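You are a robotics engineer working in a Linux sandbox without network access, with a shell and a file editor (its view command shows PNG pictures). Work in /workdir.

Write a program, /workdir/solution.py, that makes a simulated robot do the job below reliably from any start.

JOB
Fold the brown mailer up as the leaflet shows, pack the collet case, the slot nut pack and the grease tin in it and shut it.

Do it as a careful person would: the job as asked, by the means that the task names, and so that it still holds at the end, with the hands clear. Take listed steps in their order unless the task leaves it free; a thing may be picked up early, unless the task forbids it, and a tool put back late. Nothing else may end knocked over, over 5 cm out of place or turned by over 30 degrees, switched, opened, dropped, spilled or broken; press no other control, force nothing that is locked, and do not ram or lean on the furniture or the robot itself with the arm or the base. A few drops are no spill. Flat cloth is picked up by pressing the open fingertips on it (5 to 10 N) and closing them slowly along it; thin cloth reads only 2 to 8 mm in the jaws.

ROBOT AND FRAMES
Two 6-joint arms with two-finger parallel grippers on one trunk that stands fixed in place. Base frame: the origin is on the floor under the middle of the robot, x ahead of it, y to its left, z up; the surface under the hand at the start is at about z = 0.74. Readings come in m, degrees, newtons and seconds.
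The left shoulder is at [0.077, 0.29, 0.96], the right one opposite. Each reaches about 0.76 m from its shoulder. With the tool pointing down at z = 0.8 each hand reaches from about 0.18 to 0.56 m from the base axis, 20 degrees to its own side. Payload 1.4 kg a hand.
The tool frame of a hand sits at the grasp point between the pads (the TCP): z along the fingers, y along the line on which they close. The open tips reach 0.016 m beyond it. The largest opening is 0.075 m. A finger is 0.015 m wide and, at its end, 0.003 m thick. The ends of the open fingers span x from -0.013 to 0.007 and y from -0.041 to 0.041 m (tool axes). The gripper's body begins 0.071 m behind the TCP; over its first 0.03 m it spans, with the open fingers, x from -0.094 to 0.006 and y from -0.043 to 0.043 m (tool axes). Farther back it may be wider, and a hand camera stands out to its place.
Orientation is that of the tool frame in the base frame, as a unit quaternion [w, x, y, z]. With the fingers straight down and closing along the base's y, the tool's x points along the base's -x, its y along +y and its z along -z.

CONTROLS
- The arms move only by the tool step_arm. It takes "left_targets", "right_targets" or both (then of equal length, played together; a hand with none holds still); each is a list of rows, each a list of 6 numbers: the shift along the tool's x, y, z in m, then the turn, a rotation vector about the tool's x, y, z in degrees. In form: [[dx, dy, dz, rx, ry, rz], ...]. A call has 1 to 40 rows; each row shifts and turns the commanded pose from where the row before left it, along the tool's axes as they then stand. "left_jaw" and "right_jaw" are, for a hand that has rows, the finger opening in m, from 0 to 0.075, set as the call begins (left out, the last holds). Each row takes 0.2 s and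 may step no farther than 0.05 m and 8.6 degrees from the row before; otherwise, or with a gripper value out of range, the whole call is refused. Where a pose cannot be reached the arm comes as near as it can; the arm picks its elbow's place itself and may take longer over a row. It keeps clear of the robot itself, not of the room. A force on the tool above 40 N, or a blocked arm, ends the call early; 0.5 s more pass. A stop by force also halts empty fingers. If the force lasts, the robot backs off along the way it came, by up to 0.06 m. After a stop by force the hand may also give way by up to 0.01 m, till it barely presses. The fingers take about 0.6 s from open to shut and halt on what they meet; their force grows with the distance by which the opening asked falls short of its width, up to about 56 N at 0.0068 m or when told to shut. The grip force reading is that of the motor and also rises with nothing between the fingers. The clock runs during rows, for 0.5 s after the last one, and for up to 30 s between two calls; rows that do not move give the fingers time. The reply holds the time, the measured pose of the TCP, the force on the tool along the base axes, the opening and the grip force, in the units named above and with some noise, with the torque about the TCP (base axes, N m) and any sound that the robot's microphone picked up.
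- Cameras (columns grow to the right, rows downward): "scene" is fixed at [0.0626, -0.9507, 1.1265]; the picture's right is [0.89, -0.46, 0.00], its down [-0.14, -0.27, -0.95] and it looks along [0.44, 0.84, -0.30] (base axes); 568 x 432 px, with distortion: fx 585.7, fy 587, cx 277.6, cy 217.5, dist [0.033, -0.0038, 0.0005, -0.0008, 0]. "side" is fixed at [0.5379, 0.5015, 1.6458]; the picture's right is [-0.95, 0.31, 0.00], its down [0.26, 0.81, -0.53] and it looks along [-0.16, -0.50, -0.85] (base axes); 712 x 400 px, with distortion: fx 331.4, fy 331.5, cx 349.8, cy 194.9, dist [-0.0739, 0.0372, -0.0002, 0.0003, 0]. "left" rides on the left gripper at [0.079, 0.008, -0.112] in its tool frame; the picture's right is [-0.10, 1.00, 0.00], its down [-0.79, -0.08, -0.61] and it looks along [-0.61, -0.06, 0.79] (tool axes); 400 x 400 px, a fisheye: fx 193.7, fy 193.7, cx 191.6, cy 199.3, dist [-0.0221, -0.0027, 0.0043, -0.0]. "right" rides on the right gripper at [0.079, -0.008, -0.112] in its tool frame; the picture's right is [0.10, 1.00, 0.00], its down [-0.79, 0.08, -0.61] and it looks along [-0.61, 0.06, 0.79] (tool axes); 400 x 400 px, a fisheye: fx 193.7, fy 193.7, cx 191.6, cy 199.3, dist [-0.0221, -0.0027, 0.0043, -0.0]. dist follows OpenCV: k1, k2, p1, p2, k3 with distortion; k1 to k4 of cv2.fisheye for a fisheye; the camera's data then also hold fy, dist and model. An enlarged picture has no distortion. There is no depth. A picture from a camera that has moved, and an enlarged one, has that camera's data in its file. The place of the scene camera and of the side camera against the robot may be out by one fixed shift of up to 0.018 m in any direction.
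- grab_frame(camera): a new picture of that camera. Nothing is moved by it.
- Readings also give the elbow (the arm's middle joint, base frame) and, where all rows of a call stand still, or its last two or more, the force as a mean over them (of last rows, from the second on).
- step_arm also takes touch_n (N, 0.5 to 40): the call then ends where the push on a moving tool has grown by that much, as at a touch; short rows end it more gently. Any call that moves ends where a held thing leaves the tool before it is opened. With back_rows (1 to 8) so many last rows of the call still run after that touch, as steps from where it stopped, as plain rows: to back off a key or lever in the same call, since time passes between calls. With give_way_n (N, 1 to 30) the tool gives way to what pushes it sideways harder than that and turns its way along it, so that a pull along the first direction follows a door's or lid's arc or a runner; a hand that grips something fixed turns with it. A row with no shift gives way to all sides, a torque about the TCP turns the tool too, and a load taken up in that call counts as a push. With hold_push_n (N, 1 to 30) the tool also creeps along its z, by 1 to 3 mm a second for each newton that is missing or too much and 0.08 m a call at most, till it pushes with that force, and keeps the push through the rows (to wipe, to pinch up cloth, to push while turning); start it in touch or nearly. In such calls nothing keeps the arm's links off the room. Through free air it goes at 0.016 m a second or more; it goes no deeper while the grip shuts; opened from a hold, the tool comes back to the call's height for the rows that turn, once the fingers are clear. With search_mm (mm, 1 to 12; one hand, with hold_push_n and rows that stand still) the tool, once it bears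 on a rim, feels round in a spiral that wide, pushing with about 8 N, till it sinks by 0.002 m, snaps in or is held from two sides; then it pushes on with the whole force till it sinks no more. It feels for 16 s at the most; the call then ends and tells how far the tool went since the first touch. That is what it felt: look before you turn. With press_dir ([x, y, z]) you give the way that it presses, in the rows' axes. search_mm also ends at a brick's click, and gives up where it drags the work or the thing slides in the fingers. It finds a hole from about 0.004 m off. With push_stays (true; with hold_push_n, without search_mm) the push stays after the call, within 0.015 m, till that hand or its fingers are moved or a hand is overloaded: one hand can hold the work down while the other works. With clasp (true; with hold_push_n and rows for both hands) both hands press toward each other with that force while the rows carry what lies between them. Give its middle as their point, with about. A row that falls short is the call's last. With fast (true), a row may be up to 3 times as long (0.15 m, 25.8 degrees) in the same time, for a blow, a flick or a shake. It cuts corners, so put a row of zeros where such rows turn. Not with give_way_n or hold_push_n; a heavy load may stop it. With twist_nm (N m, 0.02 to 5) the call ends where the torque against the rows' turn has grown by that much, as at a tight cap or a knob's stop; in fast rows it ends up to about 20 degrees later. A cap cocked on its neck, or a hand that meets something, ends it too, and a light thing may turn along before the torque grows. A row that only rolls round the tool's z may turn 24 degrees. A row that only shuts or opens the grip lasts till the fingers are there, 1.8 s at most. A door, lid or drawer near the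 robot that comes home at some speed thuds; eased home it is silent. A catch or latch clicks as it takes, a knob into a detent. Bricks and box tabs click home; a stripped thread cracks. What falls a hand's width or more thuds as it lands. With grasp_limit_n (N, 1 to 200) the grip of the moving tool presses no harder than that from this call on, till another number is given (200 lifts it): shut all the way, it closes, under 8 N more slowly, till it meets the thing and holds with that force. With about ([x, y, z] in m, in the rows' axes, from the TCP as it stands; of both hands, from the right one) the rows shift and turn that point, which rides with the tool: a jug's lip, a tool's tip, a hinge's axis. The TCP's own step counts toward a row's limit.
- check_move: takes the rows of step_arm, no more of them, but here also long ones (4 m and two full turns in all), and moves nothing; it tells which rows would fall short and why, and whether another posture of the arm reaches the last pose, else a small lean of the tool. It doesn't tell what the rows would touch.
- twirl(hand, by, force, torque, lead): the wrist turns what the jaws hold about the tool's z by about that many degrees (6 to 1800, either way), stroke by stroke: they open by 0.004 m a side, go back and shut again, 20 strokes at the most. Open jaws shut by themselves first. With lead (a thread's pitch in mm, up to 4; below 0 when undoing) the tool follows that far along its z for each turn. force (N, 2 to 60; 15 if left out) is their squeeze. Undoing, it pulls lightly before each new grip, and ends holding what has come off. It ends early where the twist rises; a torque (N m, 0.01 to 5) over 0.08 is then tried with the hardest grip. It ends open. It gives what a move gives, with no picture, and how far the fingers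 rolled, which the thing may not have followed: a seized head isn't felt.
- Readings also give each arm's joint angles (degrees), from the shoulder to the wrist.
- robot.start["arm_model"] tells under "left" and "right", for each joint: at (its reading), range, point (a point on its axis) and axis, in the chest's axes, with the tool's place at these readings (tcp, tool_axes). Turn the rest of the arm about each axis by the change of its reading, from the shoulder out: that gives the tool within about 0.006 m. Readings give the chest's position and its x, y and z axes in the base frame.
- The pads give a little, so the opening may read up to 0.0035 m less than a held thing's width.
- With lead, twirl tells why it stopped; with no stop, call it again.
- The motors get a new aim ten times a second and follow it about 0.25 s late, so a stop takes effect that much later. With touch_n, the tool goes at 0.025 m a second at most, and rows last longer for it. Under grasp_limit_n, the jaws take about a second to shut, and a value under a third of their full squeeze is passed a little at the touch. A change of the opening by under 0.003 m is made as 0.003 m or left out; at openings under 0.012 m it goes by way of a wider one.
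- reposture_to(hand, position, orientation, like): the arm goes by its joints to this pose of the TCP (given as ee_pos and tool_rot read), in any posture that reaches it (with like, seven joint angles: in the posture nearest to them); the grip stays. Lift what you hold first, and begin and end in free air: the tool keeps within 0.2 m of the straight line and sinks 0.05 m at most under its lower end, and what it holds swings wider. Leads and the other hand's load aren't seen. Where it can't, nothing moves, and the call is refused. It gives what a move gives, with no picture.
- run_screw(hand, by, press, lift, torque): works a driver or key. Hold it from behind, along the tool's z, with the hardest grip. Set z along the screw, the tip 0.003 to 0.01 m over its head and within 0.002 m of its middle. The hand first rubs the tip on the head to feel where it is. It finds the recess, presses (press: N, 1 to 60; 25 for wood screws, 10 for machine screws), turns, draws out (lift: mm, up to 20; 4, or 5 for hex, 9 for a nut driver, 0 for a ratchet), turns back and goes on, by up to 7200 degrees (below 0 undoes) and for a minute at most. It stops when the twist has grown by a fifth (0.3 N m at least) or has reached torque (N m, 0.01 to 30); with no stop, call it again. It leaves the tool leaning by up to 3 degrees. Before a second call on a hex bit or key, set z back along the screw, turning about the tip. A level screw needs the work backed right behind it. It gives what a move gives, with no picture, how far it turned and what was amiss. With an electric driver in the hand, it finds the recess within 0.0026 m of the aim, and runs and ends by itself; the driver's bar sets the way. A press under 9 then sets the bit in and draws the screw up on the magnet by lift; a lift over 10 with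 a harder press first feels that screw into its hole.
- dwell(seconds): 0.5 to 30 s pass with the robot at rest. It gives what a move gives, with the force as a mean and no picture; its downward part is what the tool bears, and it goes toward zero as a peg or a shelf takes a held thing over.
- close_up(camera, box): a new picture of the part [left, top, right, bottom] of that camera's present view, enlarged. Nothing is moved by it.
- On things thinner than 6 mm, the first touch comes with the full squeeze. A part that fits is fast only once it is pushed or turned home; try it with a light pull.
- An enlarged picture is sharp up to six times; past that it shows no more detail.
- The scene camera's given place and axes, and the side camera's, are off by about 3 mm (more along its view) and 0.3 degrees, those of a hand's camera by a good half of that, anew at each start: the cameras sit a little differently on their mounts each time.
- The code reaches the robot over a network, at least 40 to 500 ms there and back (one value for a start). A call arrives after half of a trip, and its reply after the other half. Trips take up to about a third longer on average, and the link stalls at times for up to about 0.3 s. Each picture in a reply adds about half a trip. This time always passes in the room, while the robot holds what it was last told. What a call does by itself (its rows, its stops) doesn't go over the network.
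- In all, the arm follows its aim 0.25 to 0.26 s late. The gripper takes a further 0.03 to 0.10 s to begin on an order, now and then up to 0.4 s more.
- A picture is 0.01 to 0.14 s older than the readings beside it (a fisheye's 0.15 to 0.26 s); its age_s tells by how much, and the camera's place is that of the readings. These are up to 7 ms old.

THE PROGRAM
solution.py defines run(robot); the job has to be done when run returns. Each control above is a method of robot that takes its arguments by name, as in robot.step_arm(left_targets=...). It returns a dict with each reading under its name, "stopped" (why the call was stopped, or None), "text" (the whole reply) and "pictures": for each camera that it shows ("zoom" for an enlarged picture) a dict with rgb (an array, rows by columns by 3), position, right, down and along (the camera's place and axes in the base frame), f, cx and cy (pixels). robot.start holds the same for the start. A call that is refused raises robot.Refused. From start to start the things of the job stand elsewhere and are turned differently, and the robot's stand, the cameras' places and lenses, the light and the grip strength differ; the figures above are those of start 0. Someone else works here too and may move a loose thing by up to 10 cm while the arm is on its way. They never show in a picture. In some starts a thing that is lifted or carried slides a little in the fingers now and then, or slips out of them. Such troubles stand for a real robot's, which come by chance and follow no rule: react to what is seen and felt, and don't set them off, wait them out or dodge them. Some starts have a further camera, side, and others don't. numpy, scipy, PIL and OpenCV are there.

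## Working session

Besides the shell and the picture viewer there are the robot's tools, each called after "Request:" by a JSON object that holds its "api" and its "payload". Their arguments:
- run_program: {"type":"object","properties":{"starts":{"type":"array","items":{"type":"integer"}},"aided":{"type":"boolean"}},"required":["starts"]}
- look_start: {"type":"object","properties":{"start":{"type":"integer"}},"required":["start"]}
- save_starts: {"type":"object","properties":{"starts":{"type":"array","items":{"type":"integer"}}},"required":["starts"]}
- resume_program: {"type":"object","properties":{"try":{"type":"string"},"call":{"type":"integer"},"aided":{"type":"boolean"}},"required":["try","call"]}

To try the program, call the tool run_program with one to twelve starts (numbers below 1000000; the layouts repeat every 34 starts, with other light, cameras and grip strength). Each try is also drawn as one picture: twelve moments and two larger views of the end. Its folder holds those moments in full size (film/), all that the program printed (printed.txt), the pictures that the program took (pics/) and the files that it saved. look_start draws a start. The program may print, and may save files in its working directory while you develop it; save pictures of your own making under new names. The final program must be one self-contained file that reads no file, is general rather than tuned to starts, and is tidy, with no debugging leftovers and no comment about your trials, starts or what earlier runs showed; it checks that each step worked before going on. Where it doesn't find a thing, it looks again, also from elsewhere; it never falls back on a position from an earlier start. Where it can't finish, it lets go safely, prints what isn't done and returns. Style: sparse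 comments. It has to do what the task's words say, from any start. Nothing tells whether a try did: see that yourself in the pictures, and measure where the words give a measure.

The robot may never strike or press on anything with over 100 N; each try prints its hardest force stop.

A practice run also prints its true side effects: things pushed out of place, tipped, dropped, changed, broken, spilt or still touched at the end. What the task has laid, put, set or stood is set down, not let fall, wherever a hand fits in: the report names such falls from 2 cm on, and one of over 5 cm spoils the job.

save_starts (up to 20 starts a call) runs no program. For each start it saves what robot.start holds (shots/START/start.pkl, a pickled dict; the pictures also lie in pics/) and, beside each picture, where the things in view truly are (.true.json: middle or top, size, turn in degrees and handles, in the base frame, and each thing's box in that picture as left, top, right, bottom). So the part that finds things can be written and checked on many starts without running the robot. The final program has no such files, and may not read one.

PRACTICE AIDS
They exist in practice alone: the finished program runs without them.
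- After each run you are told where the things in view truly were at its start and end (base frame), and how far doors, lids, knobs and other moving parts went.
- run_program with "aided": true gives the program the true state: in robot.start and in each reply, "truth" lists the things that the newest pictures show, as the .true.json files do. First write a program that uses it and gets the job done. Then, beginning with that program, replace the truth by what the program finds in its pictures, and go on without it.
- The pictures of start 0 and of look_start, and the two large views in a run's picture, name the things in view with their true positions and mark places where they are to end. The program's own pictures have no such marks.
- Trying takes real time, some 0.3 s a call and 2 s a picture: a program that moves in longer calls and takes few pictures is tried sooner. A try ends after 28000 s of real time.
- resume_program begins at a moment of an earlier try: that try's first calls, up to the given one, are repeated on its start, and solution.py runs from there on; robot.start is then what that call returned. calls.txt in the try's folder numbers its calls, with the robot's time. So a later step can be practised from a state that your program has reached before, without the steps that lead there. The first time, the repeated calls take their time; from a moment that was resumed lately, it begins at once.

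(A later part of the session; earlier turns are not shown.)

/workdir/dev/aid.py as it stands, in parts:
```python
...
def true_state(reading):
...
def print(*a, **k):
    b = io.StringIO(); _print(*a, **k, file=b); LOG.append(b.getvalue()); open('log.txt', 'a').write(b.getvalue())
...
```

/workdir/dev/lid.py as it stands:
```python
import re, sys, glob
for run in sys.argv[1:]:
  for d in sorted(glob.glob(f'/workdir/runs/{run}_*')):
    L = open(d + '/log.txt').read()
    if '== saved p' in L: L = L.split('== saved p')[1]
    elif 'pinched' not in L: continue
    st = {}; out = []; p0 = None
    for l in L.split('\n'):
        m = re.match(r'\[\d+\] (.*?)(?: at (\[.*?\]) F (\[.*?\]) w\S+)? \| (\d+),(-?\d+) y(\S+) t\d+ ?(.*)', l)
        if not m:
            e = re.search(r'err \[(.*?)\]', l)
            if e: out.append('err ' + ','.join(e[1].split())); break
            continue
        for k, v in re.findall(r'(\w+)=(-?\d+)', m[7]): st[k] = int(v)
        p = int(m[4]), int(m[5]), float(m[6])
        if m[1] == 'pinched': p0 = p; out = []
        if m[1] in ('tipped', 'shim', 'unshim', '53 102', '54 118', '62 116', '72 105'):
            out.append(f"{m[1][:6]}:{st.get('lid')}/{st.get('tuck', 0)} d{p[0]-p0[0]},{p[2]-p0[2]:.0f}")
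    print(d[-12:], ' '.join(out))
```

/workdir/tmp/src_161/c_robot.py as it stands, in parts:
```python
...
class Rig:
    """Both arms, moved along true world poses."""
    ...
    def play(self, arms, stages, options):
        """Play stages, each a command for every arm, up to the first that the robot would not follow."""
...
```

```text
truly, at the end (base frame, m): brown mailer middle [0.412, 0.034, 0.741], turned -90.0 degrees; collet case middle [0.411, -0.02, 0.753], turned -2.0 degrees; brown mailer inside top [0.416, 0.034, 0.743], turned -90.0 degrees; slot nut pack middle [0.407, 0.087, 0.754], turned 174.0 degrees; grease tin middle [0.405, 0.035, 0.752], turned 9.0 degrees; brown mailer left wall top middle [0.412, 0.124, 0.794], turned to 93.6 degrees (shut 90.0, open 0.0); brown mailer left front ear middle [0.381, 0.124, 0.767], turned to 89.5 degrees (shut 90.0, open 0.0); brown mailer left outer wall middle [0.412, 0.128, 0.768], turned to 89.5 degrees (shut 90.0, open 0.0); leaflet middle [0.588, -0.371, 0.873], turned -80.0 degrees; brown mailer left lid wing middle [0.412, 0.117, 0.773], turned to 88.7 degrees (shut 90.0, open 0.0); brown mailer left inner wall middle [0.412, 0.121, 0.768], turned to 85.7 degrees (shut 90.0, open 0.0); brown mailer left back ear middle [0.442, 0.124, 0.766], turned to 89.5 degrees (shut 90.0, open 0.0); brown mailer right wall top middle [0.413, -0.056, 0.794], turned to 93.4 degrees (shut 90.0, open 0.0); brown mailer right front ear middle [0.382, -0.056, 0.767], turned to 89.5 degrees (shut 90.0, open 0.0); brown mailer right outer wall middle [0.413, -0.059, 0.768], turned to 89.5 degrees (shut 90.0, open 0.0); brown mailer right inner wall middle [0.413, -0.052, 0.768], turned to 85.8 degrees (shut 90.0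, open 0.0)
truly, parts that move: brown mailer front wall turns from 90 (shut) to 0 (open) degrees: 0 at the start, 0 to 139.6 on the way, 89.1 at the end; brown mailer right inner wall turns from 90 (shut) to 0 (open) degrees: 0 at the start, 0 to 110.9 on the way, 85.8 at the end; brown mailer right wall top turns from 90 (shut) to 0 (open) degrees: 0 at the start, 0 to 95 on the way, 93.4 at the end; brown mailer right front ear turns from 90 (shut) to 0 (open) degrees: -0 at the start, -10.2 to 141.8 on the way, 89.5 at the end; brown mailer right outer wall turns from 90 (shut) to 0 (open) degrees: -0 at the start, -0 to 90.5 on the way, 89.5 at the end; brown mailer left front ear turns from 90 (shut) to 0 (open) degrees: -0 at the start, -5.4 to 150.8 on the way, 89.5 at the end; brown mailer right back ear turns from 90 (shut) to 0 (open) degrees: 0 at the start, -1.4 to 133 on the way, 89.5 at the end; brown mailer left outer wall turns from 90 (shut) to 0 (open) degrees: -0 at the start, -0.9 to 90.7 on the way, 89.5 at the end
[817] off | 412,34 y-90.0 t0 
[823] seen [401.4  31.9 -90.1] err [-10.6  -2.1  -0.4] lid=91/83 topL=94/80 innerL=86/100 topR=93/80 innerR=86/99
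== saved z at call 823 t=1017

start 427: the program ran to its end; ended at 926 s after 806 calls; force stops 0; side effects: none; picture: runs/166_start427/film.png
truly, at the start (base frame, m): brown mailer middle [0.385, -0.059, 0.741], turned -74.0 degrees; collet case middle [0.352, -0.327, 0.75], turned -138.0 degrees; brown mailer inside top [0.389, -0.058, 0.743], turned -74.0 degrees; slot nut pack middle [0.366, -0.431, 0.751], turned -112.0 degrees; grease tin middle [0.261, 0.166, 0.749], turned 12.0 degrees; brown mailer left front ear middle [0.278, 0.029, 0.741], turned to -0.0 degrees (shut 90.0, open 0.0); brown mailer front wall middle [0.308, -0.081, 0.741], turned to 0.0 degrees (shut 90.0, open 0.0); brown mailer left outer wall middle [0.353, 0.057, 0.741], turned to -0.0 degrees (shut 90.0, open 0.0); brown mailer left wall top middle [0.345, 0.085, 0.741], turned to 0.0 degrees (shut 90.0, open 0.0); brown mailer right inner wall middle [0.434, -0.231, 0.741], turned to 0.0 degrees (shut 90.0, open 0.0); brown mailer right front ear middle [0.34, -0.189, 0.741], turned to -0.0 degrees (shut 90.0, open 0.0); brown mailer right wall top middle [0.426, -0.203, 0.741], turned to 0.0 degrees (shut 90.0, open 0.0); brown mailer left inner wall middle [0.337, 0.114, 0.741], turned to 0.0 degrees (shut 90.0, open 0.0); brown mailer right outer wall middle [0.418, -0.174, 0.741], turned to -0.0 degrees (shut 90.0, open 0.0); brown mailer left back ear middle [0.431, 0.072, 0.741], turned to 0.0 degrees (shut 90.0, open 0.0); brown mailer back wall middle [0.463, -0.037, 0.741], turned to -0.0 degrees (shut 90.0, open 0.0)
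truly, at the end (base frame, m): brown mailer middle [0.397, 0.032, 0.741], turned -85.0 degrees; collet case middle [0.397, -0.02, 0.753], turned -175.0 degrees; slot nut pack middle [0.384, 0.087, 0.754], turned -2.0 degrees; grease tin middle [0.384, 0.034, 0.752], turned 95.0 degrees; brown mailer left wall top middle [0.388, 0.122, 0.794], turned to 93.6 degrees (shut 90.0, open 0.0); brown mailer left front ear middle [0.357, 0.119, 0.767], turned to 89.5 degrees (shut 90.0, open 0.0); brown mailer left outer wall middle [0.388, 0.125, 0.768], turned to 89.5 degrees (shut 90.0, open 0.0); brown mailer left lid wing middle [0.389, 0.114, 0.773], turned to 88.7 degrees (shut 90.0, open 0.0); brown mailer left inner wall middle [0.389, 0.118, 0.768], turned to 85.6 degrees (shut 90.0, open 0.0); brown mailer left back ear middle [0.418, 0.125, 0.766], turned to 89.5 degrees (shut 90.0, open 0.0); brown mailer right wall top middle [0.405, -0.058, 0.794], turned to 93.5 degrees (shut 90.0, open 0.0); brown mailer right front ear middle [0.374, -0.06, 0.767], turned to 89.5 degrees (shut 90.0, open 0.0); brown mailer right outer wall middle [0.405, -0.061, 0.768], turned to 89.5 degrees (shut 90.0, open 0.0); brown mailer right inner wall middle [0.405, -0.054, 0.768], turned to 85.8 degrees (shut 90.0, open 0.0); brown mailer right lid wing middle [0.404, -0.05, 0.773], turned to 88.7 degrees (shut 90.0, open 0.0); brown mailer lid middle [0.397, 0.032, 0.792], turned to 91.1 degrees (shut 90.0, open 0.0)
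truly, parts that move: brown mailer left front ear turns from 90 (shut) to 0 (open) degrees: -0 at the start, -4.7 to 142 on the way, 89.5 at the end; brown mailer front wall turns from 90 (shut) to 0 (open) degrees: 0 at the start, 0 to 139.2 on the way, 89.1 at the end; brown mailer left outer wall turns from 90 (shut) to 0 (open) degrees: -0 at the start, -5.3 to 90.5 on the way, 89.5 at the end; brown mailer left wall top turns from 90 (shut) to 0 (open) degrees: 0 at the start, -0.4 to 98.5 on the way, 93.6 at the end; brown mailer right inner wall turns from 90 (shut) to 0 (open) degrees: 0 at the start, -0.3 to 114.8 on the way, 85.8 at the end; brown mailer right front ear turns from 90 (shut) to 0 (open) degrees: -0 at the start, -9.5 to 141.5 on the way, 89.5 at the end; brown mailer right wall top turns from 90 (shut) to 0 (open) degrees: 0 at the start, -0.4 to 95 on the way, 93.5 at the end; brown mailer left inner wall turns from 90 (shut) to 0 (open) degrees: 0 at the start, -0.3 to 111.5 on the way, 85.6 at the end
[794] off | 397,32 y-84.5 t0 
[798] seen [392.1  32.8 -84.7] err [-4.9  0.8  0.1] lid=91/84 topL=94/79 innerL=86/100 topR=94/80 innerR=86/100
== saved z at call 798 t=919
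```

```bash
cd /workdir; python3 dev/lid.py 166 | cut -c1-220; grep -n "saved\|FAILED" runs/166_start422/log.txt; sed -n '/saved s/,/saved a/p' runs/166_start422/log.txt | cut -c1-170 | head -60; echo ......; sed -n '/saved w/,$p' runs/166_start422/log.txt | cut -c1-170 | head -40
```

```text
166_start408 tipped:37/0 d2,1 shim:37/6 d5,2 unshim:55/75 d5,2 72 105:72/106 d11,-0 err 4.4,-15.,-2.4
166_start411 tipped:38/0 d1,-0 shim:38/4 d2,1 unshim:51/84 d2,1 72 105:63/127 d3,1 err 1.3,2.9,0.6
166_start417 tipped:37/0 d6,-1 shim:37/5 d7,1 unshim:55/79 d8,1 72 105:69/121 d8,1 err -6.9,-1.1,0.1
166_start418 tipped:38/0 d3,-0 shim:38/5 d5,1 unshim:52/82 d5,1 72 105:66/122 d6,1 err -3.6,3.4,1.1
166_start419 tipped:4/0 d5,-1 shim:38/6 d6,0 unshim:52/80 d6,0 72 105:66/119 d7,0 err 6.9,-2.2,-0.2
166_start420 tipped:37/0 d2,0 shim:37/5 d3,1 unshim:52/88 d3,2 72 105:66/128 d4,2 err -3.,-0.3,-0.1
166_start423 tipped:36/0 d3,0 shim:36/4 d4,1 unshim:52/81 d4,1 72 105:64/126 d4,1 err -10.2,-6.7,-1.7
166_start424 tipped:37/0 d1,2 shim:37/5 d3,3 unshim:55/77 d4,2 72 105:68/121 d4,2 err -5.9,2.9,0.3
166_start425 tipped:37/0 d1,0 shim:37/5 d3,2 unshim:54/78 d4,2 72 105:65/127 d5,2 err 0.6,-5.5,-0.7
166_start426 tipped:4/0 d4,0 shim:38/5 d6,1 unshim:53/77 d6,1 72 105:69/120 d6,1 err -10.6,-2.1,-0.4
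166_start427 tipped:36/0 d3,-0 shim:36/5 d5,0 unshim:53/80 d5,1 72 105:70/118 d5,1 err -4.9,0.8,0.1
4:== saved s at call 67 t=79
12:== saved a at call 151 t=165
23:== saved f at call 208 t=248
35:== saved b at call 271 t=337
51:== saved e at call 353 t=491
98:== saved w at call 569 t=703
288:FAILED Trouble('the collet case is not in the mailer') [('pack', 1896)]
== saved s at call 67 t=79
[72] slot n [ 567.5 -122.5] err [ 2.5 11.5] 2
[95] slot n [ 393.5 -369. ] err [4.5 7. ] 2
[100] collet [ 409.5 -235. ] err [2.5 7. ] 2
[123] collet [ 396.5 -510.5] err [7.5 7.5] 2
[127] seen [ 464.4   95.1 -104.3] err [-6.6  9.1  1.7] 
[147] drag [[-204, 0], [204, 0]] [3, 3] [ 464.4   95.1 -104.3] -> [384.  35. -90.] | 389,27 y-92.1 t0 
[151] seen [384.8  34.  -90.6] err [-4.2  7.   1.6] 
== saved a at call 151 t=165
......
== saved w at call 569 t=703
[569] collet case shown 45 | 390,22 y-90.0 t0 
[574] collet [ 397.5 -510. ] err [8.5 8. ] 1
picking up the collet case: the collet case is not in the hand
[589] collet [ 402.5 -548. ] err [23.5  3. ] -17
[600] collet [ 405.5 -545.5] err [26.5  5.5] -16
picking up the collet case: the collet case is not in the hand
[615] collet [ 400.5 -545.5] err [21.5  5.5] -17
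[626] collet [ 407.5 -545.5] err [28.5  5.5] -15
picking up the collet case: the collet case is not in the hand
[637] collet [ 408. -546.] err [29.  5.] -16
[648] collet [ 408.  -546.5] err [29.   4.5] -16
picking up the collet case: the collet case is not in the hand
[665] collet [ 399.5 -546.5] err [20.5  4.5] -16
[676] collet [ 401.5 -546.5] err [22.5  4.5] -19
picking up the collet case: the collet case is not in the hand
[693] collet [ 402.5 -546.5] err [23.5  4.5] -16
[704] collet [ 404.5 -546.5] err [25.5  4.5] -17
picking up the collet case: the collet case is not in the hand
[719] collet [ 400.5 -546.5] err [21.5  4.5] -20
[730] collet [ 404.5 -546.5] err [25.5  4.5] -14
picking up the collet case: the collet case is not in the hand
[747] collet [ 405.  -545.5] err [26.   5.5] -17
[758] collet [ 407.  -545.5] err [28.   5.5] -14
picking up the collet case: the collet case is not in the hand
[775] collet [ 407.5 -545.5] err [28.5  5.5] -16
packing the collet case: the collet case cannot be picked up
[789] seen [385.9  29.4 -88.7] err [-4.1  7.4  1.3] lid=0/3 topL=95/81 innerL=86/99 topR=95/80 innerR=86/99
[789] collet case shown 3 | 390,22 y-90.0 t0 
[794] collet [ 403.5 -545.5] err [24.5  5.5] -16
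picking up the collet case: the collet case is not in the hand
[811] collet [ 403.5 -546.5] err [24.5  4.5] -16
[822] collet [ 407.5 -545.5] err [28.5  5.5] -16
picking up the collet case: the collet case is not in the hand
[833] collet [ 402.5 -545.5] err [23.5  5.5] -16
[844] collet [ 407.5 -545.5] err [28.5  5.5] -16
picking up the collet case: the collet case is not in the hand
[855] collet [ 401.5 -545.5] err [22.5  5.5] -17
[866] collet [ 402.5 -545.5] err [23.5  5.5] -17
picking up the collet case: the collet case is not in the hand
```

```bash
cd /workdir; cat src/h_pack.py; sed -n 1,215p src/f_move.py
```

```text
# ---------------------------------------------------------------- packing
class Packer(Folder):
    def over_berth(self, thing, height, u=None, back=0, push=0):
        R = self.axes @ Ry(thing.tilt) @ askew(180, 0, -90, DIP)
        place = self.centre + self.axes @ (thing.berth[0] if u is None else u, thing.berth[1] - back, height)
        return Pose(place, R, self.grasp(thing, place, 0, DIP).at, -push * UP)

    def inside(self, thing):
        return (abs((thing.place - self.centre) @ self.axes)[:2] < (75, 45)).all()

    def packed(self, thing):
        """Whether its place is in the box and the last views show its colour there."""
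        shown = sum(view.overlap(view.colours[thing.colour], [thing.outline(view, *thing.place[:2], thing.yaw)])
                    for view in self.views)
        tell(self, f'{thing.name} shown {shown}')
        return shown > 40 and self.inside(thing)

    def fetch(self, thing):
        """Bring a thing to just above its berth; returns the hand that has it there, if any."""
        held = self.pick_up(thing, (DIP,), 45)
        if not held:
            return self.park(thing, self.work_area, self.work_area)
        arm = held[0]
        try:
            self.travel({arm: self.over_berth(thing, 50, -190 * arm.side, 12)})
            self.carry(arm, thing, self.over_berth(thing, 78, -160 * arm.side, 12), self.over_berth(thing, 76, back=12),
                       self.over_berth(thing, 62, back=3), self.over_berth(thing, 40), speed=70)
            return arm
        except Trouble as trouble:
            print(f'carrying the {thing.name}: {trouble}')
        if self.holds(arm, thing):
            self.shift(arm, UP * max(90 - arm.point()[2], 0), speed=60)
            self.rig.move(arm, self.over_berth(thing, 80, -190 * arm.side, 12), speed=60)
            self.put_down(arm, thing, DIP)
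        else:
            thing.place = arm.point() * (1, 1, 0)
            self.back_off()
        self.find(thing, arm)

    def stow(self, thing):
        """Set a thing down in its berth; one that should be in the box and does not show there is looked for."""
        if self.inside(thing):
            return self.find(thing)
        rig, arm = self.rig, self.fetch(thing)
        if arm:
            floor = 3 + thing.size[1] / 2 * abs(sin(thing.tilt))
            with suppress(Trouble):
                rig.settle(arm)
                rig.move(arm, self.over_berth(thing, floor + 10), speed=50, rest=0)
                rig.move(arm, self.over_berth(thing, floor), self.over_berth(thing, floor, push=3), speed=25)
            tell(self, 'down', arm, self.over_berth(thing, 0).at * [1, arm.side, 1])
            thing.place, thing.yaw = self.over_berth(thing, 0).place, self.state[2] + 90
            rig.move(arm, self.over_berth(thing, floor), jaw=thing.size[1] + 6, rest=3)
            rig.move(arm, self.over_berth(thing, 40), self.over_berth(thing, 70, back=8), speed=60, rest=0)
            rig.move(arm, self.over_berth(thing, 90, -190 * arm.side, 20))

    def pack(self):
        for thing in self.things:
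            self.attempt(f'packing the {thing.name}', lambda: self.stow(thing), None, lambda: self.packed(thing), 7, needed=False)
            if not self.inside(thing):
                raise Trouble(f'the {thing.name} is not in the mailer')
            tell(self, str(where(self)))


# ---------------------------------------------------------------- making room and bringing the mailer round
DIP = 26
DIPS = DIP, 38, 12, 0, -15, -25, -33
BITE = 11
# Places on the flat mailer's edge that a fingertip can push, with the edge's outward direction.
EDGES = [(s * u, v, 90 - s * (90 - normal)) for s in (1, -1) for u, v, normal in (
    (204.2, 0, 0), (140, 76, 0), (140, -76, 0), (125.8, 171, 0), (128, 95.5, 60), (128, -95.5, -60), (104, 196.7, 70),
    (50, -106.6, -90), (40, 257.3, 90))]
# Where the fingers come low while folding.
LANES = [(s * u, v) for s in (1, -1) for u, v in ((235, -25), (235, 35), (170, -75), (170, 60), (160, 170), (0, 260), (110, 260))]


def clasps():
    """Pairs of edge places that face each other, with the direction from the first to the second and the edges' own."""
    for *a, out_a in EDGES:
        for *b, out_b in EDGES:
            way = np.degrees(np.arctan2(b[1] - a[1], b[0] - a[0]))
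            skews = wrap(A([out_a + 180, out_b]) - way)
            if abs(skews).max() < 24 and a != b:
                yield A([(*a, 0), (*b, 0)]), way, skews


def distance_to(states, spots):
    """For each cell of the table, how far it is from the mailer in these states and from fingers at these spots."""
    free = np.ones(GRID.shape[:2], 'u1')
    for state in states:
        for outline in np.split(rims(state)[0], CUTS):
            cv2.fillPoly(free, [cells(outline)[:, ::-1].copy()], 0)
    for spot in spots:
        cv2.circle(free, cells(spot)[::-1].tolist(), 35 // CELL, 0, -1)
    return cv2.distanceTransform(free, cv2.DIST_L2, 5) * CELL


class Station:
    """Where the mailer may lie for a step: ranges of x and y, and spheres round it (u, v, z, radius) that must clear the room."""

    def __init__(self, bench, xs, ys, outposts, wish):
        self.bench, self.outposts = bench, A(outposts, float)
        self.xs, self.ys = np.maximum(xs, bench.near + 85), np.minimum(ys, bench.left - 250)
        places = [A([x, y, -90]) for x in np.linspace(*self.xs, 5) for y in np.linspace(*self.ys, 12)]
        self.goal = max(places, key=lambda place: self.room(place) - np.linalg.norm((place[:2] - wish[:2]) * (.3, .06)))

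    def room(self, state):
        centres = self.outposts[:, :3] @ Rz(state[2]).T + (*state[:2], 0)
        return min((self.bench.room(centres) - self.outposts[:, 3]).min(), 22)

    def suits(self, state):
        x, y, yaw = state[:3]
        return (self.xs[0] - 5 < x < self.xs[1] + 9 and self.ys[0] - 18 < y < self.ys[1] + 10 and abs(yaw + 90) < 4.5
                and self.room(state) > self.room(self.goal) - 9)


class Mover(Job):
    def find(self, thing, arm=None):
        """Make sure where a thing lies: from where the arm stands, else in the last views, else by looking around."""
        def seen(views):
            return thing.refine(views, allowed, thing.place) or thing.refine(views, allowed, thing.search(views, allowed))

        allowed = self.bench.on_table(GRID) & (self.bench.off_leaflet(GRID) > 5)
        if seen([self.look(arm)] if arm else self.views):
            return
        targets = [(x, y, 0) for y in (-250, 300, 0, -450) for x in (400, 520)]
        for target in targets if thing.place is None else [thing.place, *targets]:
            hand = self.left if target[1] > self.centre[1] else self.right
            poses = [self.sight(hand, target, *sight) for sight in SIGHTS]
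            pose = max(poses, key=lambda pose: min(self.ease(hand, pose, floor=60), 25))
            if self.ease(hand, pose, floor=60) > 10:
                self.travel({self.other(hand): self.rest(self.other(hand))})
                self.travel({hand: pose}, rest=2)
                if seen([self.look(hand)]):
                    return
        raise Trouble(f'the {thing.name} is not to be found')

    def grasp(self, thing, place, heading, dip, height=0, push=0):
        """Jaws across a thing, the camera toward `heading`; the tool point is the middle of its underside."""
        R = askew(heading - 90, 0, heading, dip)
        at = TIP + R.T @ Rz(heading) @ A([(-15 - thing.berth[1]) * max(dip / DIP, -.5), 0, BITE - thing.size[2]])
        return Pose(place + UP * height, R, at, -push * UP)

    def grasp_ease(self, arm, thing, place, heading, dip):
        others = [other for other in self.things if other is not thing and other.place is not None]
        low = self.ease(arm, self.grasp(thing, place, heading, dip), jaw=thing.size[1] + 22, things=others)
        low = min(low, arm.side * place[1] + 110)
        return low if low < -10 else min(low, self.ease(arm, self.grasp(thing, place, heading, dip, 60)))

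    def best_grasp(self, thing, dips):
        """The arm, heading and dip that take a thing most freely, and how freely."""
        def merit(arm, heading, dip):
            ease = min(self.grasp_ease(arm, thing, thing.place, heading, dip), 22)
            return ease - abs(dip - DIP) / 12 - abs(heading - 180) / 90 + arm.side * (thing.place[1] - 30) / 80

        headings = range(60, 301, 20) if thing.round else (thing.yaw % 360, (thing.yaw + 180) % 360)
        best = max(product(self.arms, headings, dips), key=lambda grasp: merit(*grasp))
        return best, self.grasp_ease(best[0], thing, thing.place, *best[1:])

    def holds(self, arm, thing):
        return thing.size[1] - 2.7 < arm.width < thing.size[1] + 3

    def carry(self, arm, thing, *waypoints, **options):
        if self.holds(arm, thing):
            self.rig.move(arm, *waypoints, **options)
        if not self.holds(arm, thing):
            raise Trouble(f'the {thing.name} is not in the hand')

    def pick_up(self, thing, dips, height, by_ends=False, least=3):
        """Look at a thing from close by, take it and lift it; returns arm, heading and dip, or None if no grasp is free."""
        thing.name_sides(by_ends)
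        for _ in range(8):
            (arm, heading, dip), ease = self.best_grasp(thing, dips)
            if ease < least:
                return None
            place, yaw = thing.place, thing.yaw
            self.travel({self.other(arm): self.rest(self.other(arm))})
            with suppress(Trouble):
                self.travel({arm: self.grasp(thing, place, heading, dip, 60)}, {arm: thing.size[1] + 22}, rest=2)
            self.find(thing, arm)
            turn = 0 if thing.round else wrap(2 * (thing.yaw - yaw)) / 2
            if np.linalg.norm(thing.place - place) > 15 or abs(turn) > 15:
                continue
            place, heading = thing.place, heading + turn
            try:
                self.rig.move(arm, self.grasp(thing, place, heading, dip, 28), speed=60, rest=0)
                self.rig.settle(arm)
                self.rig.move(arm, self.grasp(thing, place, heading, dip), speed=30)
                self.rig.grip(arm, thing.size[1] - 4.5, 5)
                self.carry(arm, thing, self.grasp(thing, place, heading, dip, height), speed=60)
                return arm, heading, dip
            except Trouble as trouble:
                print(f'picking up the {thing.name}: {trouble}')
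                if 'reach' in str(trouble):
                    least = min(ease + 4, 22)
            if self.holds(arm, thing):
                self.put_down(arm, thing, dip)
            else:
                self.back_off()
            self.find(thing, arm)
        raise Trouble(f'the {thing.name} cannot be picked up')

    def put_down(self, arm, thing, dip):
        """Lower a thing to the table where it is, if the hand still has it, and lift the hand."""
        at, (p, R) = self.grasp(thing, UP, 0, dip).at, arm.pose(arm.goal)
        thing.place, thing.yaw = (p + R @ at) * (1, 1, 0), np.degrees(np.arctan2(R[1, 0], R[0, 0]))
        if self.holds(arm, thing):
            low = Pose(thing.place, R, at)
            with suppress(Trouble):
                self.rig.move(arm, low, Pose(thing.place, R, at, -3 * UP), speed=25)
            self.rig.move(arm, low, jaw=thing.size[1] + 16, rest=3)
        self.rig.move(arm, Pose(thing.place + UP * 60, R, at), speed=60, rest=2)

    def park(self, thing, now, later):
        """Set a thing down where it is out of the way now and, if it can be, later as well."""
        tries = (self.pick_up(thing, DIPS, 40, by_ends, least) for least in (3, -10) for by_ends in (False, True))
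        held = next(filter(None, tries), None)
        if not held:
            raise Trouble(f'the {thing.name} is out of reach')
        arm, heading, dip = held
        start, apart = thing.place, np.full(now.shape, 130.)
        for other in self.things:
            if other is not thing and other.place is not None:
                apart = np.minimum(apart, np.linalg.norm(GRID - other.place, axis=2))
        merit = np.minimum(later, 75) + apart / 3 - np.linalg.norm(GRID - start, axis=2) / 25
        merit += np.minimum(self.bench.room(GRID), 130) / 6
        merit[(now < thing.radius + 18) | (apart < 85) | ~self.bench.on_table(GRID, thing.radius + 15)] = -np.inf
        spots, merit = GRID[::4, ::4].reshape(-1, 3), merit[::4, ::4].ravel()
        order = np.argsort(-merit)[:np.isfinite(merit).sum()]
        choices = ((spot, turn, bow) for spot in spots[order] for turn in 180 + A([0, -35, -70, 35]) * arm.side
                   if min(self.grasp_ease(arm, thing, spot, turn, d) for d in (dip, DIP)) > 14 for bow in (0, 50, 100))
        for spot, turn, bow in choices:
            shares = np.linspace(0, 1, 10)[1:]
            places = A([start + (spot - start) * s - ALONG * bow * sin(180 * s ** .6) for s in shares])
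            way = [self.grasp(thing, place, heading + (turn - heading) * s, dip, 40) for place, s in zip(places, shares)]
            room = self.bench.room(places + UP * 40).min()
            if room > thing.radius and min(self.ease(arm, pose, jaw=thing.size[1]) for pose in way) > 2:
                break
        else:
            spot, turn, way = start, heading, [self.grasp(thing, start, heading, dip, 40)]
        with suppress(Trouble):
            self.carry(arm, thing, *way, self.grasp(thing, spot, turn, dip, 12), speed=90, rest=0)
        self.put_down(arm, thing, dip)
        self.find(thing, arm)
        if spot is start:
            raise Trouble(f'there is no room to put the {thing.name} aside')

    def clear(self, now, later):
        """Move aside whatever lies in the area needed now; True if anything had to be moved."""
        moved = False
        for _ in range(8):
            blocking = [thing for thing in self.things if now[tuple(cells(thing.place))] < thing.radius + 6]
            if not blocking:
                return moved
            self.park(max(blocking, key=lambda thing: self.best_grasp(thing, (DIP, 12))[1]), now, later)
            moved = True
        raise Trouble('the things cannot be got out of the way')

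    def span(self):
        """Jaw opening for sliding the mailer: narrower once the lid stands, to keep the hands off its wings."""
        return 44 if self.angles['back'] > 30 else 75

    def pad(self, arm, clasp, state, dip, gap=0, height=0, down=0., squeeze=0., pull=NO_FORCE):
        """The outer finger's pad against the flat mailer's edge."""
        (spots, way, skews), axes, k = clasp, Rz(state[2]), self.arms.index(arm)
        R = Rz(skews[k]) @ askew(way + 90 + 90 * arm.side, np.degrees(9.2 / self.span()), way - 90, dip)
        inward = arm.side * unit(spots[1] - spots[0])
        place = (*state[:2], height) + axes @ (spots[k] - inward * gap) - ALONG * max(height - 10, 0) / 3
        return Pose(place, axes @ R, fingertip(R, -inward, self.span()), axes @ inward * squeeze + pull - down * UP)

    def stroke(self, clasp, path):
        """How far along a path this clasp can take the mailer, and each hand's dip."""
        def reach(arm, dip):
            for k, state in enumerate(path):
                pose, askance = self.pad(arm, clasp, state, dip, 8), abs(wrap(state[2] + clasp[1] + 90))
                if askance > 48 or not self.bench.on_table(pose.place, 12) or self.ease(arm, pose) < 9:
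                    return k
```

```bash
cd /workdir; ls runs/166_start422/pics | awk -F_ '{print $1"_"$2}' | tr '\n' ' ' | cut -c1-1500; echo; sed -n 565,592p runs/166_start422/calls.txt | cut -c1-200; grep -n "class Bench" -A75 src/d_vision.py; grep -n "class Thing" -A62 src/d_vision.py
```

```text
000_left.json 000_left.png 000_right.json 000_right.png 000_scene.json 000_scene.png 000_side.json 000_side.png 005_left.json 005_left.png 009_left.json 009_left.png 013_left.json 013_left.png 016_left.json 016_left.png 020_left.json 020_left.png 023_left.json 023_left.png 027_left.json 027_left.png 030_left.json 030_left.png 034_left.json 034_left.png 037_left.json 037_left.png 043_right.json 043_right.png 047_right.json 047_right.png 050_right.json 050_right.png 054_right.json 054_right.png 057_right.json 057_right.png 061_right.json 061_right.png 064_right.json 064_right.png 068_right.json 068_right.png 072_right.json 072_right.png 078_left.json 078_left.png 079_right.json 079_right.png 086_right.json 086_right.png 1004_right.json 1004_right.png 1021_right.json 1021_right.png 1033_right.json 1033_right.png 1048_right.json 1048_right.png 1061_left.json 1061_left.png 1062_right.json 1062_right.png 1067_right.json 1067_right.png 1078_right.json 1078_right.png 1089_right.json 1089_right.png 1101_right.json 1101_right.png 1112_right.json 1112_right.png 1123_right.json 1123_right.png 112_right.json 112_right.png 1134_right.json 1134_right.png 1145_right.json 1145_right.png 1156_right.json 1156_right.png 1174_right.json 1174_right.png 1185_right.json 1185_right.png 118_right.json 118_right.png 1196_right.json 1196_right.png 1207_right.json 1207_right.png 1224_right.json 1224_right.png 1235_right.json 1235_right.png 1247_right.json 1247_right.png 1260_left.json 1260_left.png 1261_

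565 699.0 s step_arm
566 699.1 s check_move
567 702.6 s step_arm
568 702.7 s grab_frame
569 702.9 s grab_frame
570 703.4 s check_move
571 705.4 s step_arm
572 705.5 s check_move
573 708.8 s step_arm
574 708.9 s grab_frame
575 709.2 s check_move
576 710.4 s step_arm
577 710.6 s check_move
578 711.6 s step_arm
579 711.8 s check_move
580 712.8 s step_arm
581 713.0 s check_move
582 714.8 s step_arm
583 714.9 s check_move
584 717.0 s step_arm
585 717.1 s check_move
586 718.5 s step_arm
587 718.7 s check_move
588 721.6 s step_arm
589 721.7 s grab_frame
590 722.0 s check_move
591 723.0 s step_arm
592 723.9 s reposture_to
244:class Bench:
245-    """The table's edges, the wall behind it, and the leaflet that leans back on its stand."""
246-    SHEET = A([(150 * up, y, 260 * up) for up in np.linspace(0, 1, 30) for y in np.linspace(-420, 0, 42)])
247-    FACING = A([-.866, 0, .5])
248-
249-    def __init__(self, views):
250-        mat = plan_view(views, [view.mat for view in views]) > .3 + .1 * len(views)
251-        x, y, _ = GRID[cv2.morphologyEx(mat.astype('u1'), cv2.MORPH_OPEN, np.ones((5, 5))) > 0].T
252-        if len(x) < 2000:
253-            raise Trouble('the table is not in sight')
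254-        self.near, self.wall = np.percentile(x, (.3, 99.7))
255-        self.right, self.left = np.percentile(y, (.1, 99.8))
256-        paper = [view.colours['white'] + .4 * view.card - view.green for view in views]
257-
258-        def score(place):
259-            sheet, normal, total = self.SHEET @ Rz(place[2]).T + (*place[:2], 0), Rz(place[2]) @ self.FACING, 0
260-            for view, image in zip(views, paper):
261-                rays = sheet - view.eye
262-                total += view.sample(image, view.pixels(sheet)) @ (abs(rays @ normal) / (np.linalg.norm(rays, axis=1) + 30) ** 3)
263-            return total
264-
265-        first = max(((self.wall - depth, y, 0) for depth in (280, 220) for y in range(-450, 100, 60)), key=score)
266-        place = climb(score, first, (24, 24, 8))[0]
267-        self.corner, self.axes = A([*place[:2], 0]), Rz(place[2])
268-
269-    def off_leaflet(self, points):
270-        points = (points - self.corner) @ self.axes
271-        outside = A([points @ self.FACING, abs(points[..., 1] + 210) - 210, points[..., 2] - 265])
272-        return np.linalg.norm(np.maximum(outside, 0), axis=0) + np.minimum(outside.max(0), 0)
273-
274-    def room(self, points):
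275-        """Distance of each point from the leaflet, the wall, and the door frame past the table's left end."""
276-        depth, short = self.wall - points[..., 0], self.left + 45 - points[..., 1]
277-        door = np.hypot(np.maximum(depth - 120, 0), np.maximum(short, 0))
278-        return np.minimum.reduce([self.off_leaflet(points), depth, door])
279-
280-    def on_table(self, points, margin=0):
281-        x, y = points[..., 0], points[..., 1]
282-        return (x > self.near + margin) & (x < self.wall - margin) & (y < self.left - margin) & (y > self.right + margin)
283-
284-
285-class Thing:
286-    """One of the things to pack: its looks, where it lies, and its berth in the mailer."""
287-
288-    def __init__(self, name, colour, size, berth, tilt):
289-        self.name, self.colour, self.size, self.berth, self.tilt = name, colour, A(size, float), berth, tilt
290-        self.round = size[0] == size[1]
291-        self.radius = size[0] / 2 if self.round else np.hypot(*size[:2]) / 2
292-        self.place, self.yaw = None, 0.
293-        outline = [(cos(a), sin(a)) for a in range(0, 360, 20)] if self.round else [(1, 1), (-1, 1), (-1, -1), (1, -1)]
294-        self.corners = A([(x / 2, y / 2, z) for z in (1, .66 * self.round) for x, y in outline]) * self.size
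295-
296-    def name_sides(self, by_ends):
297-        """The jaws close across its second size: make that its width, or its length to take it by its ends."""
298-        if (self.size[1] > self.size[0]) != by_ends:
299-            self.size, self.corners, self.yaw = self.size[[1, 0, 2]], self.corners[:, [1, 0, 2]], self.yaw + 90
300-
301-    def points(self):
302-        top = self.corners[:len(self.corners) // 2]
303-        rim = np.linspace(top, np.roll(top, 1, 0), 1 if self.round else 6).reshape(-1, 3)
304-        return rim * (1, 1, .7) @ Rz(self.yaw).T + self.place
305-
306-    def outline(self, view, x, y, yaw, scale=1.):
307-        return cv2.convexHull(view.pixels(self.corners * (scale, scale, 1) @ Rz(yaw).T + (x, y, 0)).astype('f4'))[:, 0]
308-
309-    def search(self, views, allowed):
310-        """Roughly where its colour shows as a patch of its own size, if anywhere."""
311-        def share(image, width):
312-            return cv2.blur(image, (width // CELL, width // CELL))
313-
314-        def seen(images):
315-            return plan_view(views, images, self.size[2])
316-
317-        bright = seen([view.green | view.card | np.any(list(view.colours.values()), 0) for view in views]) + .3
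318-        own, blue = (seen([view.colours[colour] for view in views]) / bright for colour in (self.colour, 'blue'))
319-        score = share(own, 45) - share(own, 105) - (self.colour != 'blue') * 3 * share(blue, 55)
285:class Thing:
286-    """One of the things to pack: its looks, where it lies, and its berth in the mailer."""
287-
288-    def __init__(self, name, colour, size, berth, tilt):
289-        self.name, self.colour, self.size, self.berth, self.tilt = name, colour, A(size, float), berth, tilt
290-        self.round = size[0] == size[1]
291-        self.radius = size[0] / 2 if self.round else np.hypot(*size[:2]) / 2
292-        self.place, self.yaw = None, 0.
293-        outline = [(cos(a), sin(a)) for a in range(0, 360, 20)] if self.round else [(1, 1), (-1, 1), (-1, -1), (1, -1)]
294-        self.corners = A([(x / 2, y / 2, z) for z in (1, .66 * self.round) for x, y in outline]) * self.size
295-
296-    def name_sides(self, by_ends):
297-        """The jaws close across its second size: make that its width, or its length to take it by its ends."""
298-        if (self.size[1] > self.size[0]) != by_ends:
299-            self.size, self.corners, self.yaw = self.size[[1, 0, 2]], self.corners[:, [1, 0, 2]], self.yaw + 90
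300-
301-    def points(self):
302-        top = self.corners[:len(self.corners) // 2]
303-        rim = np.linspace(top, np.roll(top, 1, 0), 1 if self.round else 6).reshape(-1, 3)
304-        return rim * (1, 1, .7) @ Rz(self.yaw).T + self.place
305-
306-    def outline(self, view, x, y, yaw, scale=1.):
307-        return cv2.convexHull(view.pixels(self.corners * (scale, scale, 1) @ Rz(yaw).T + (x, y, 0)).astype('f4'))[:, 0]
308-
309-    def search(self, views, allowed):
310-        """Roughly where its colour shows as a patch of its own size, if anywhere."""
311-        def share(image, width):
312-            return cv2.blur(image, (width // CELL, width // CELL))
313-
314-        def seen(images):
315-            return plan_view(views, images, self.size[2])
316-
317-        bright = seen([view.green | view.card | np.any(list(view.colours.values()), 0) for view in views]) + .3
318-        own, blue = (seen([view.colours[colour] for view in views]) / bright for colour in (self.colour, 'blue'))
319-        score = share(own, 45) - share(own, 105) - (self.colour != 'blue') * 3 * share(blue, 55)
320-        score[~allowed] = 0
321-        return GRID.reshape(-1, 3)[score.argmax()] if score.max() > .07 else None
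322-
323-    def refine(self, views, allowed, near):
324-        """Fit its outline near a place; False if it is not there."""
325-        if near is None:
326-            return False
327-        images = [np.any(list(view.colours.values()), 0) + 1. * view.colours[self.colour] - 2 * (view.mat | view.card)
328-                  for view in views]
329-
330-        def score(x):
331-            return sum(view.overlap(image, [self.outline(view, *x)]) for view, image in zip(views, images))
332-
333-        turns = (0,) if self.round else (0, 45, 90, 135)
334-        fits = [climb(score, (*near[:2], self.yaw + turn), (8, 8, 0 if self.round else 16), 5) for turn in turns]
335-        x = max(fits, key=lambda fit: fit[1])[0]
336-        own, around = (sum(v.overlap(v.colours[self.colour], [self.outline(v, *x, scale)]) for v in views) for scale in (1, 1.7))
337-        other = sum(v.overlap(v.mat | v.card, [self.outline(v, *x)]) for v in views)
338-        if own < 20 or own < 1.5 * other or around > 1.7 * own or not allowed[tuple(cells(A([*x[:2], 0])))]:
339-            return False
340-        self.place, self.yaw = A([*x[:2], 0]), x[2]
341-        return True
```

View /workdir/runs/166_start422/film.png

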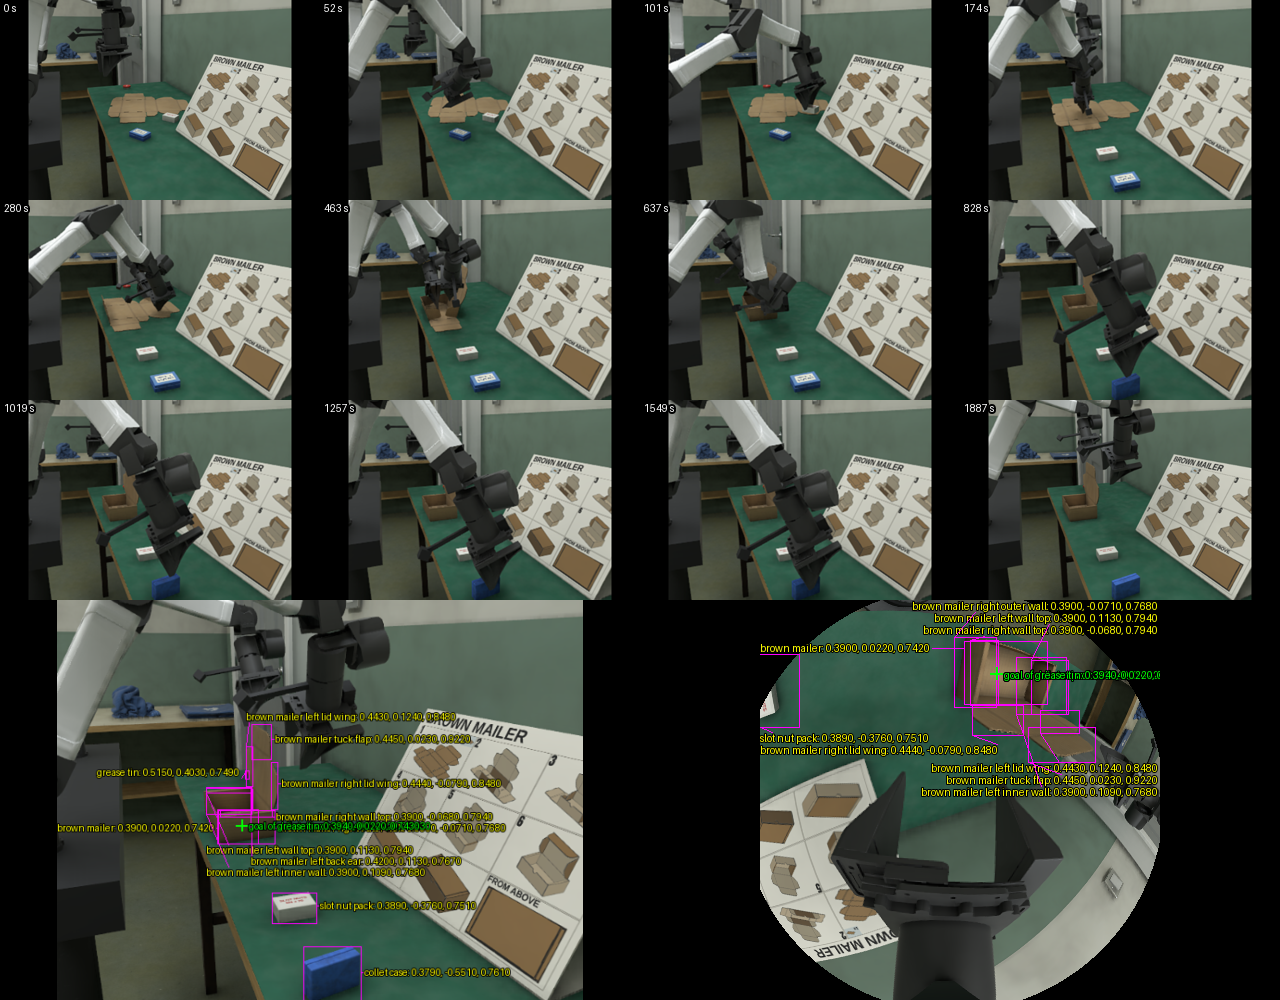

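```bash
cd /workdir; ls runs/166_start422/pics | grep -E "^(5[6-9]|60)[0-9]_.*png" ; python3 dev/mont.py 3 400 $(ls runs/166_start422/pics/{58,59,60}[0-9]_right.png | head -3); sed -n 342,350p src/d_vision.py; grep -n "def grip" -B1 -A12 src/c_robot.py
cat > dev/x7.py <<'E'
def run(robot):
    global _print
    p = _print; _print = lambda *a, **k: p(*a, **k) if 'file' in k else None
    c0 = Rig.call
    def c(self, control, **k):
        r = c0(self, control, **k)
        if control == 'step_arm':
            t = true_state(r)[3].get('collet case', {})
            print(self.n, len(k.get('right_targets', [])), k.get('right_jaw'), r['right_width'], r['right_gripper_force'], r['right_ee_pos'], r['right_wrist_force'], t.get('centre'), t.get('tilt'), [l for l in r['text'].split('\n') if 'heard' in l])
        if self.n > 600: raise SystemExit
        return r
    Rig.call = c
    play(robot, 'p', '166_start422', 'w')
E
dev/b.sh dev/x7.py
```

```text
250-
251:    def grip(self, arm, jaw, rows=4):
252-        self.send({arm: [arm.sent] * rows}, {arm: jaw})
253-
254-    def wait(self, seconds):
255-        self.call('dwell', seconds=seconds)
okls: cannot access 'runs/166_start422/pics/58[0-9]_right.png': No such file or directory
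ls: cannot access 'runs/166_start422/pics/59[0-9]_right.png': No such file or directory
ls: cannot access 'runs/166_start422/pics/60[0-9]_right.png': No such file or directory
Traceback (most recent call last):
AttributeError: '_idat' object has no attribute 'fileno'

During handling of the above exception, another exception occurred:

Traceback (most recent call last):
  File "/workdir/dev/mont.py", line 13, in <module>
    W.save('/workdir/tmp/a.png'); print(W.size)
    ~~~~~~^^^^^^^^^^^^^^^^^^^^^^
ValueError: cannot write empty image
```

View /workdir/tmp/a.png

Request:
{"api": "resume_program", "payload": {"try": "166_start422", "call": 569, "aided": true}}

```text
start 422: the program ran to its end; ended at 729 s after 32 calls; force stops 1, the hardest at 40 N; side effects: none; picture: runs/167_start422/film.png
truly, at the start (base frame, m): brown mailer middle [0.471, 0.086, 0.741], turned -106.0 degrees; collet case middle [0.407, -0.242, 0.75], turned 123.0 degrees; brown mailer inside top [0.474, 0.084, 0.743], turned -106.0 degrees; slot nut pack middle [0.565, -0.134, 0.751], turned -53.0 degrees; grease tin middle [0.515, 0.403, 0.749], turned 63.0 degrees; brown mailer left front ear middle [0.426, 0.216, 0.741], turned to -0.0 degrees (shut 90.0, open 0.0); brown mailer front wall middle [0.393, 0.108, 0.741], turned to 0.0 degrees (shut 90.0, open 0.0); brown mailer right inner wall middle [0.421, -0.087, 0.741], turned to 0.0 degrees (shut 90.0, open 0.0); brown mailer right front ear middle [0.363, -0.002, 0.741], turned to -0.0 degrees (shut 90.0, open 0.0); brown mailer right wall top middle [0.429, -0.059, 0.741], turned to 0.0 degrees (shut 90.0, open 0.0); brown mailer right outer wall middle [0.438, -0.03, 0.741], turned to -0.0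 degrees (shut 90.0, open 0.0); brown mailer left outer wall middle [0.504, 0.201, 0.741], turned to -0.0 degrees (shut 90.0, open 0.0); brown mailer left wall top middle [0.512, 0.23, 0.741], turned to 0.0 degrees (shut 90.0, open 0.0); brown mailer left inner wall middle [0.52, 0.258, 0.741], turned to 0.0 degrees (shut 90.0, open 0.0); brown mailer right back ear middle [0.516, -0.045, 0.741], turned to 0.0 degrees (shut 90.0, open 0.0); brown mailer left back ear middle [0.578, 0.173, 0.741], turned to 0.0 degrees (shut 90.0, open 0.0)
truly, at the end (base frame, m): brown mailer middle [0.39, 0.022, 0.742], turned -90.0 degrees; collet case middle [0.379, -0.57, 0.75], turned 178.0 degrees; brown mailer inside top [0.394, 0.022, 0.743], turned -90.0 degrees; slot nut pack middle [0.389, -0.376, 0.751], turned -1.0 degrees; grease tin middle [0.515, 0.403, 0.749], turned 63.0 degrees; brown mailer left lid wing middle [0.443, 0.124, 0.848], turned to 3.2 degrees (shut 90.0, open 0.0); brown mailer left wall top middle [0.39, 0.113, 0.794], turned to 95.0 degrees (shut 90.0, open 0.0); brown mailer left front ear middle [0.359, 0.113, 0.767], turned to 89.5 degrees (shut 90.0, open 0.0); brown mailer left outer wall middle [0.39, 0.116, 0.768], turned to 89.5 degrees (shut 90.0, open 0.0); brown mailer left inner wall middle [0.39, 0.109, 0.768], turned to 85.5 degrees (shut 90.0, open 0.0); brown mailer left back ear middle [0.42, 0.113, 0.767], turned to 89.5 degrees (shut 90.0, open 0.0); leaflet middle [0.661, -0.434, 0.873], turned -83.0 degrees; brown mailer tuck flap middle [0.445, 0.023, 0.922], turned to 0.1 degrees (shut 90.0, open 0.0); brown mailer lid middle [0.445, 0.023, 0.847], turned to 0.2 degrees (shut 90.0, open 0.0); brown mailer front wall middle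 [0.335, 0.022, 0.768], turned to 89.4 degrees (shut 90.0, open 0.0); brown mailer back wall middle [0.444, 0.023, 0.768], turned to 89.4 degrees (shut 90.0, open 0.0)
truly, parts that move: brown mailer left front ear turns from 90 (shut) to 0 (open) degrees: -0 at the start, -5.4 to 143.6 on the way, 89.5 at the end; brown mailer front wall turns from 90 (shut) to 0 (open) degrees: 0 at the start, 0 to 139.5 on the way, 89.4 at the end; brown mailer right inner wall turns from 90 (shut) to 0 (open) degrees: 0 at the start, -0.2 to 109.5 on the way, 85.5 at the end; brown mailer right front ear turns from 90 (shut) to 0 (open) degrees: -0 at the start, -10 to 143 on the way, 89.5 at the end; brown mailer right wall top turns from 90 (shut) to 0 (open) degrees: 0 at the start, -0.3 to 95 on the way, 95 at the end; brown mailer right outer wall turns from 90 (shut) to 0 (open) degrees: -0 at the start, -0 to 90.8 on the way, 89.5 at the end; brown mailer left outer wall turns from 90 (shut) to 0 (open) degrees: -0 at the start, -3.2 to 90.6 on the way, 89.5 at the end; brown mailer left wall top turns from 90 (shut) to 0 (open) degrees: 0 at the start, -0.4 to 98.6 on the way, 95 at the end
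```

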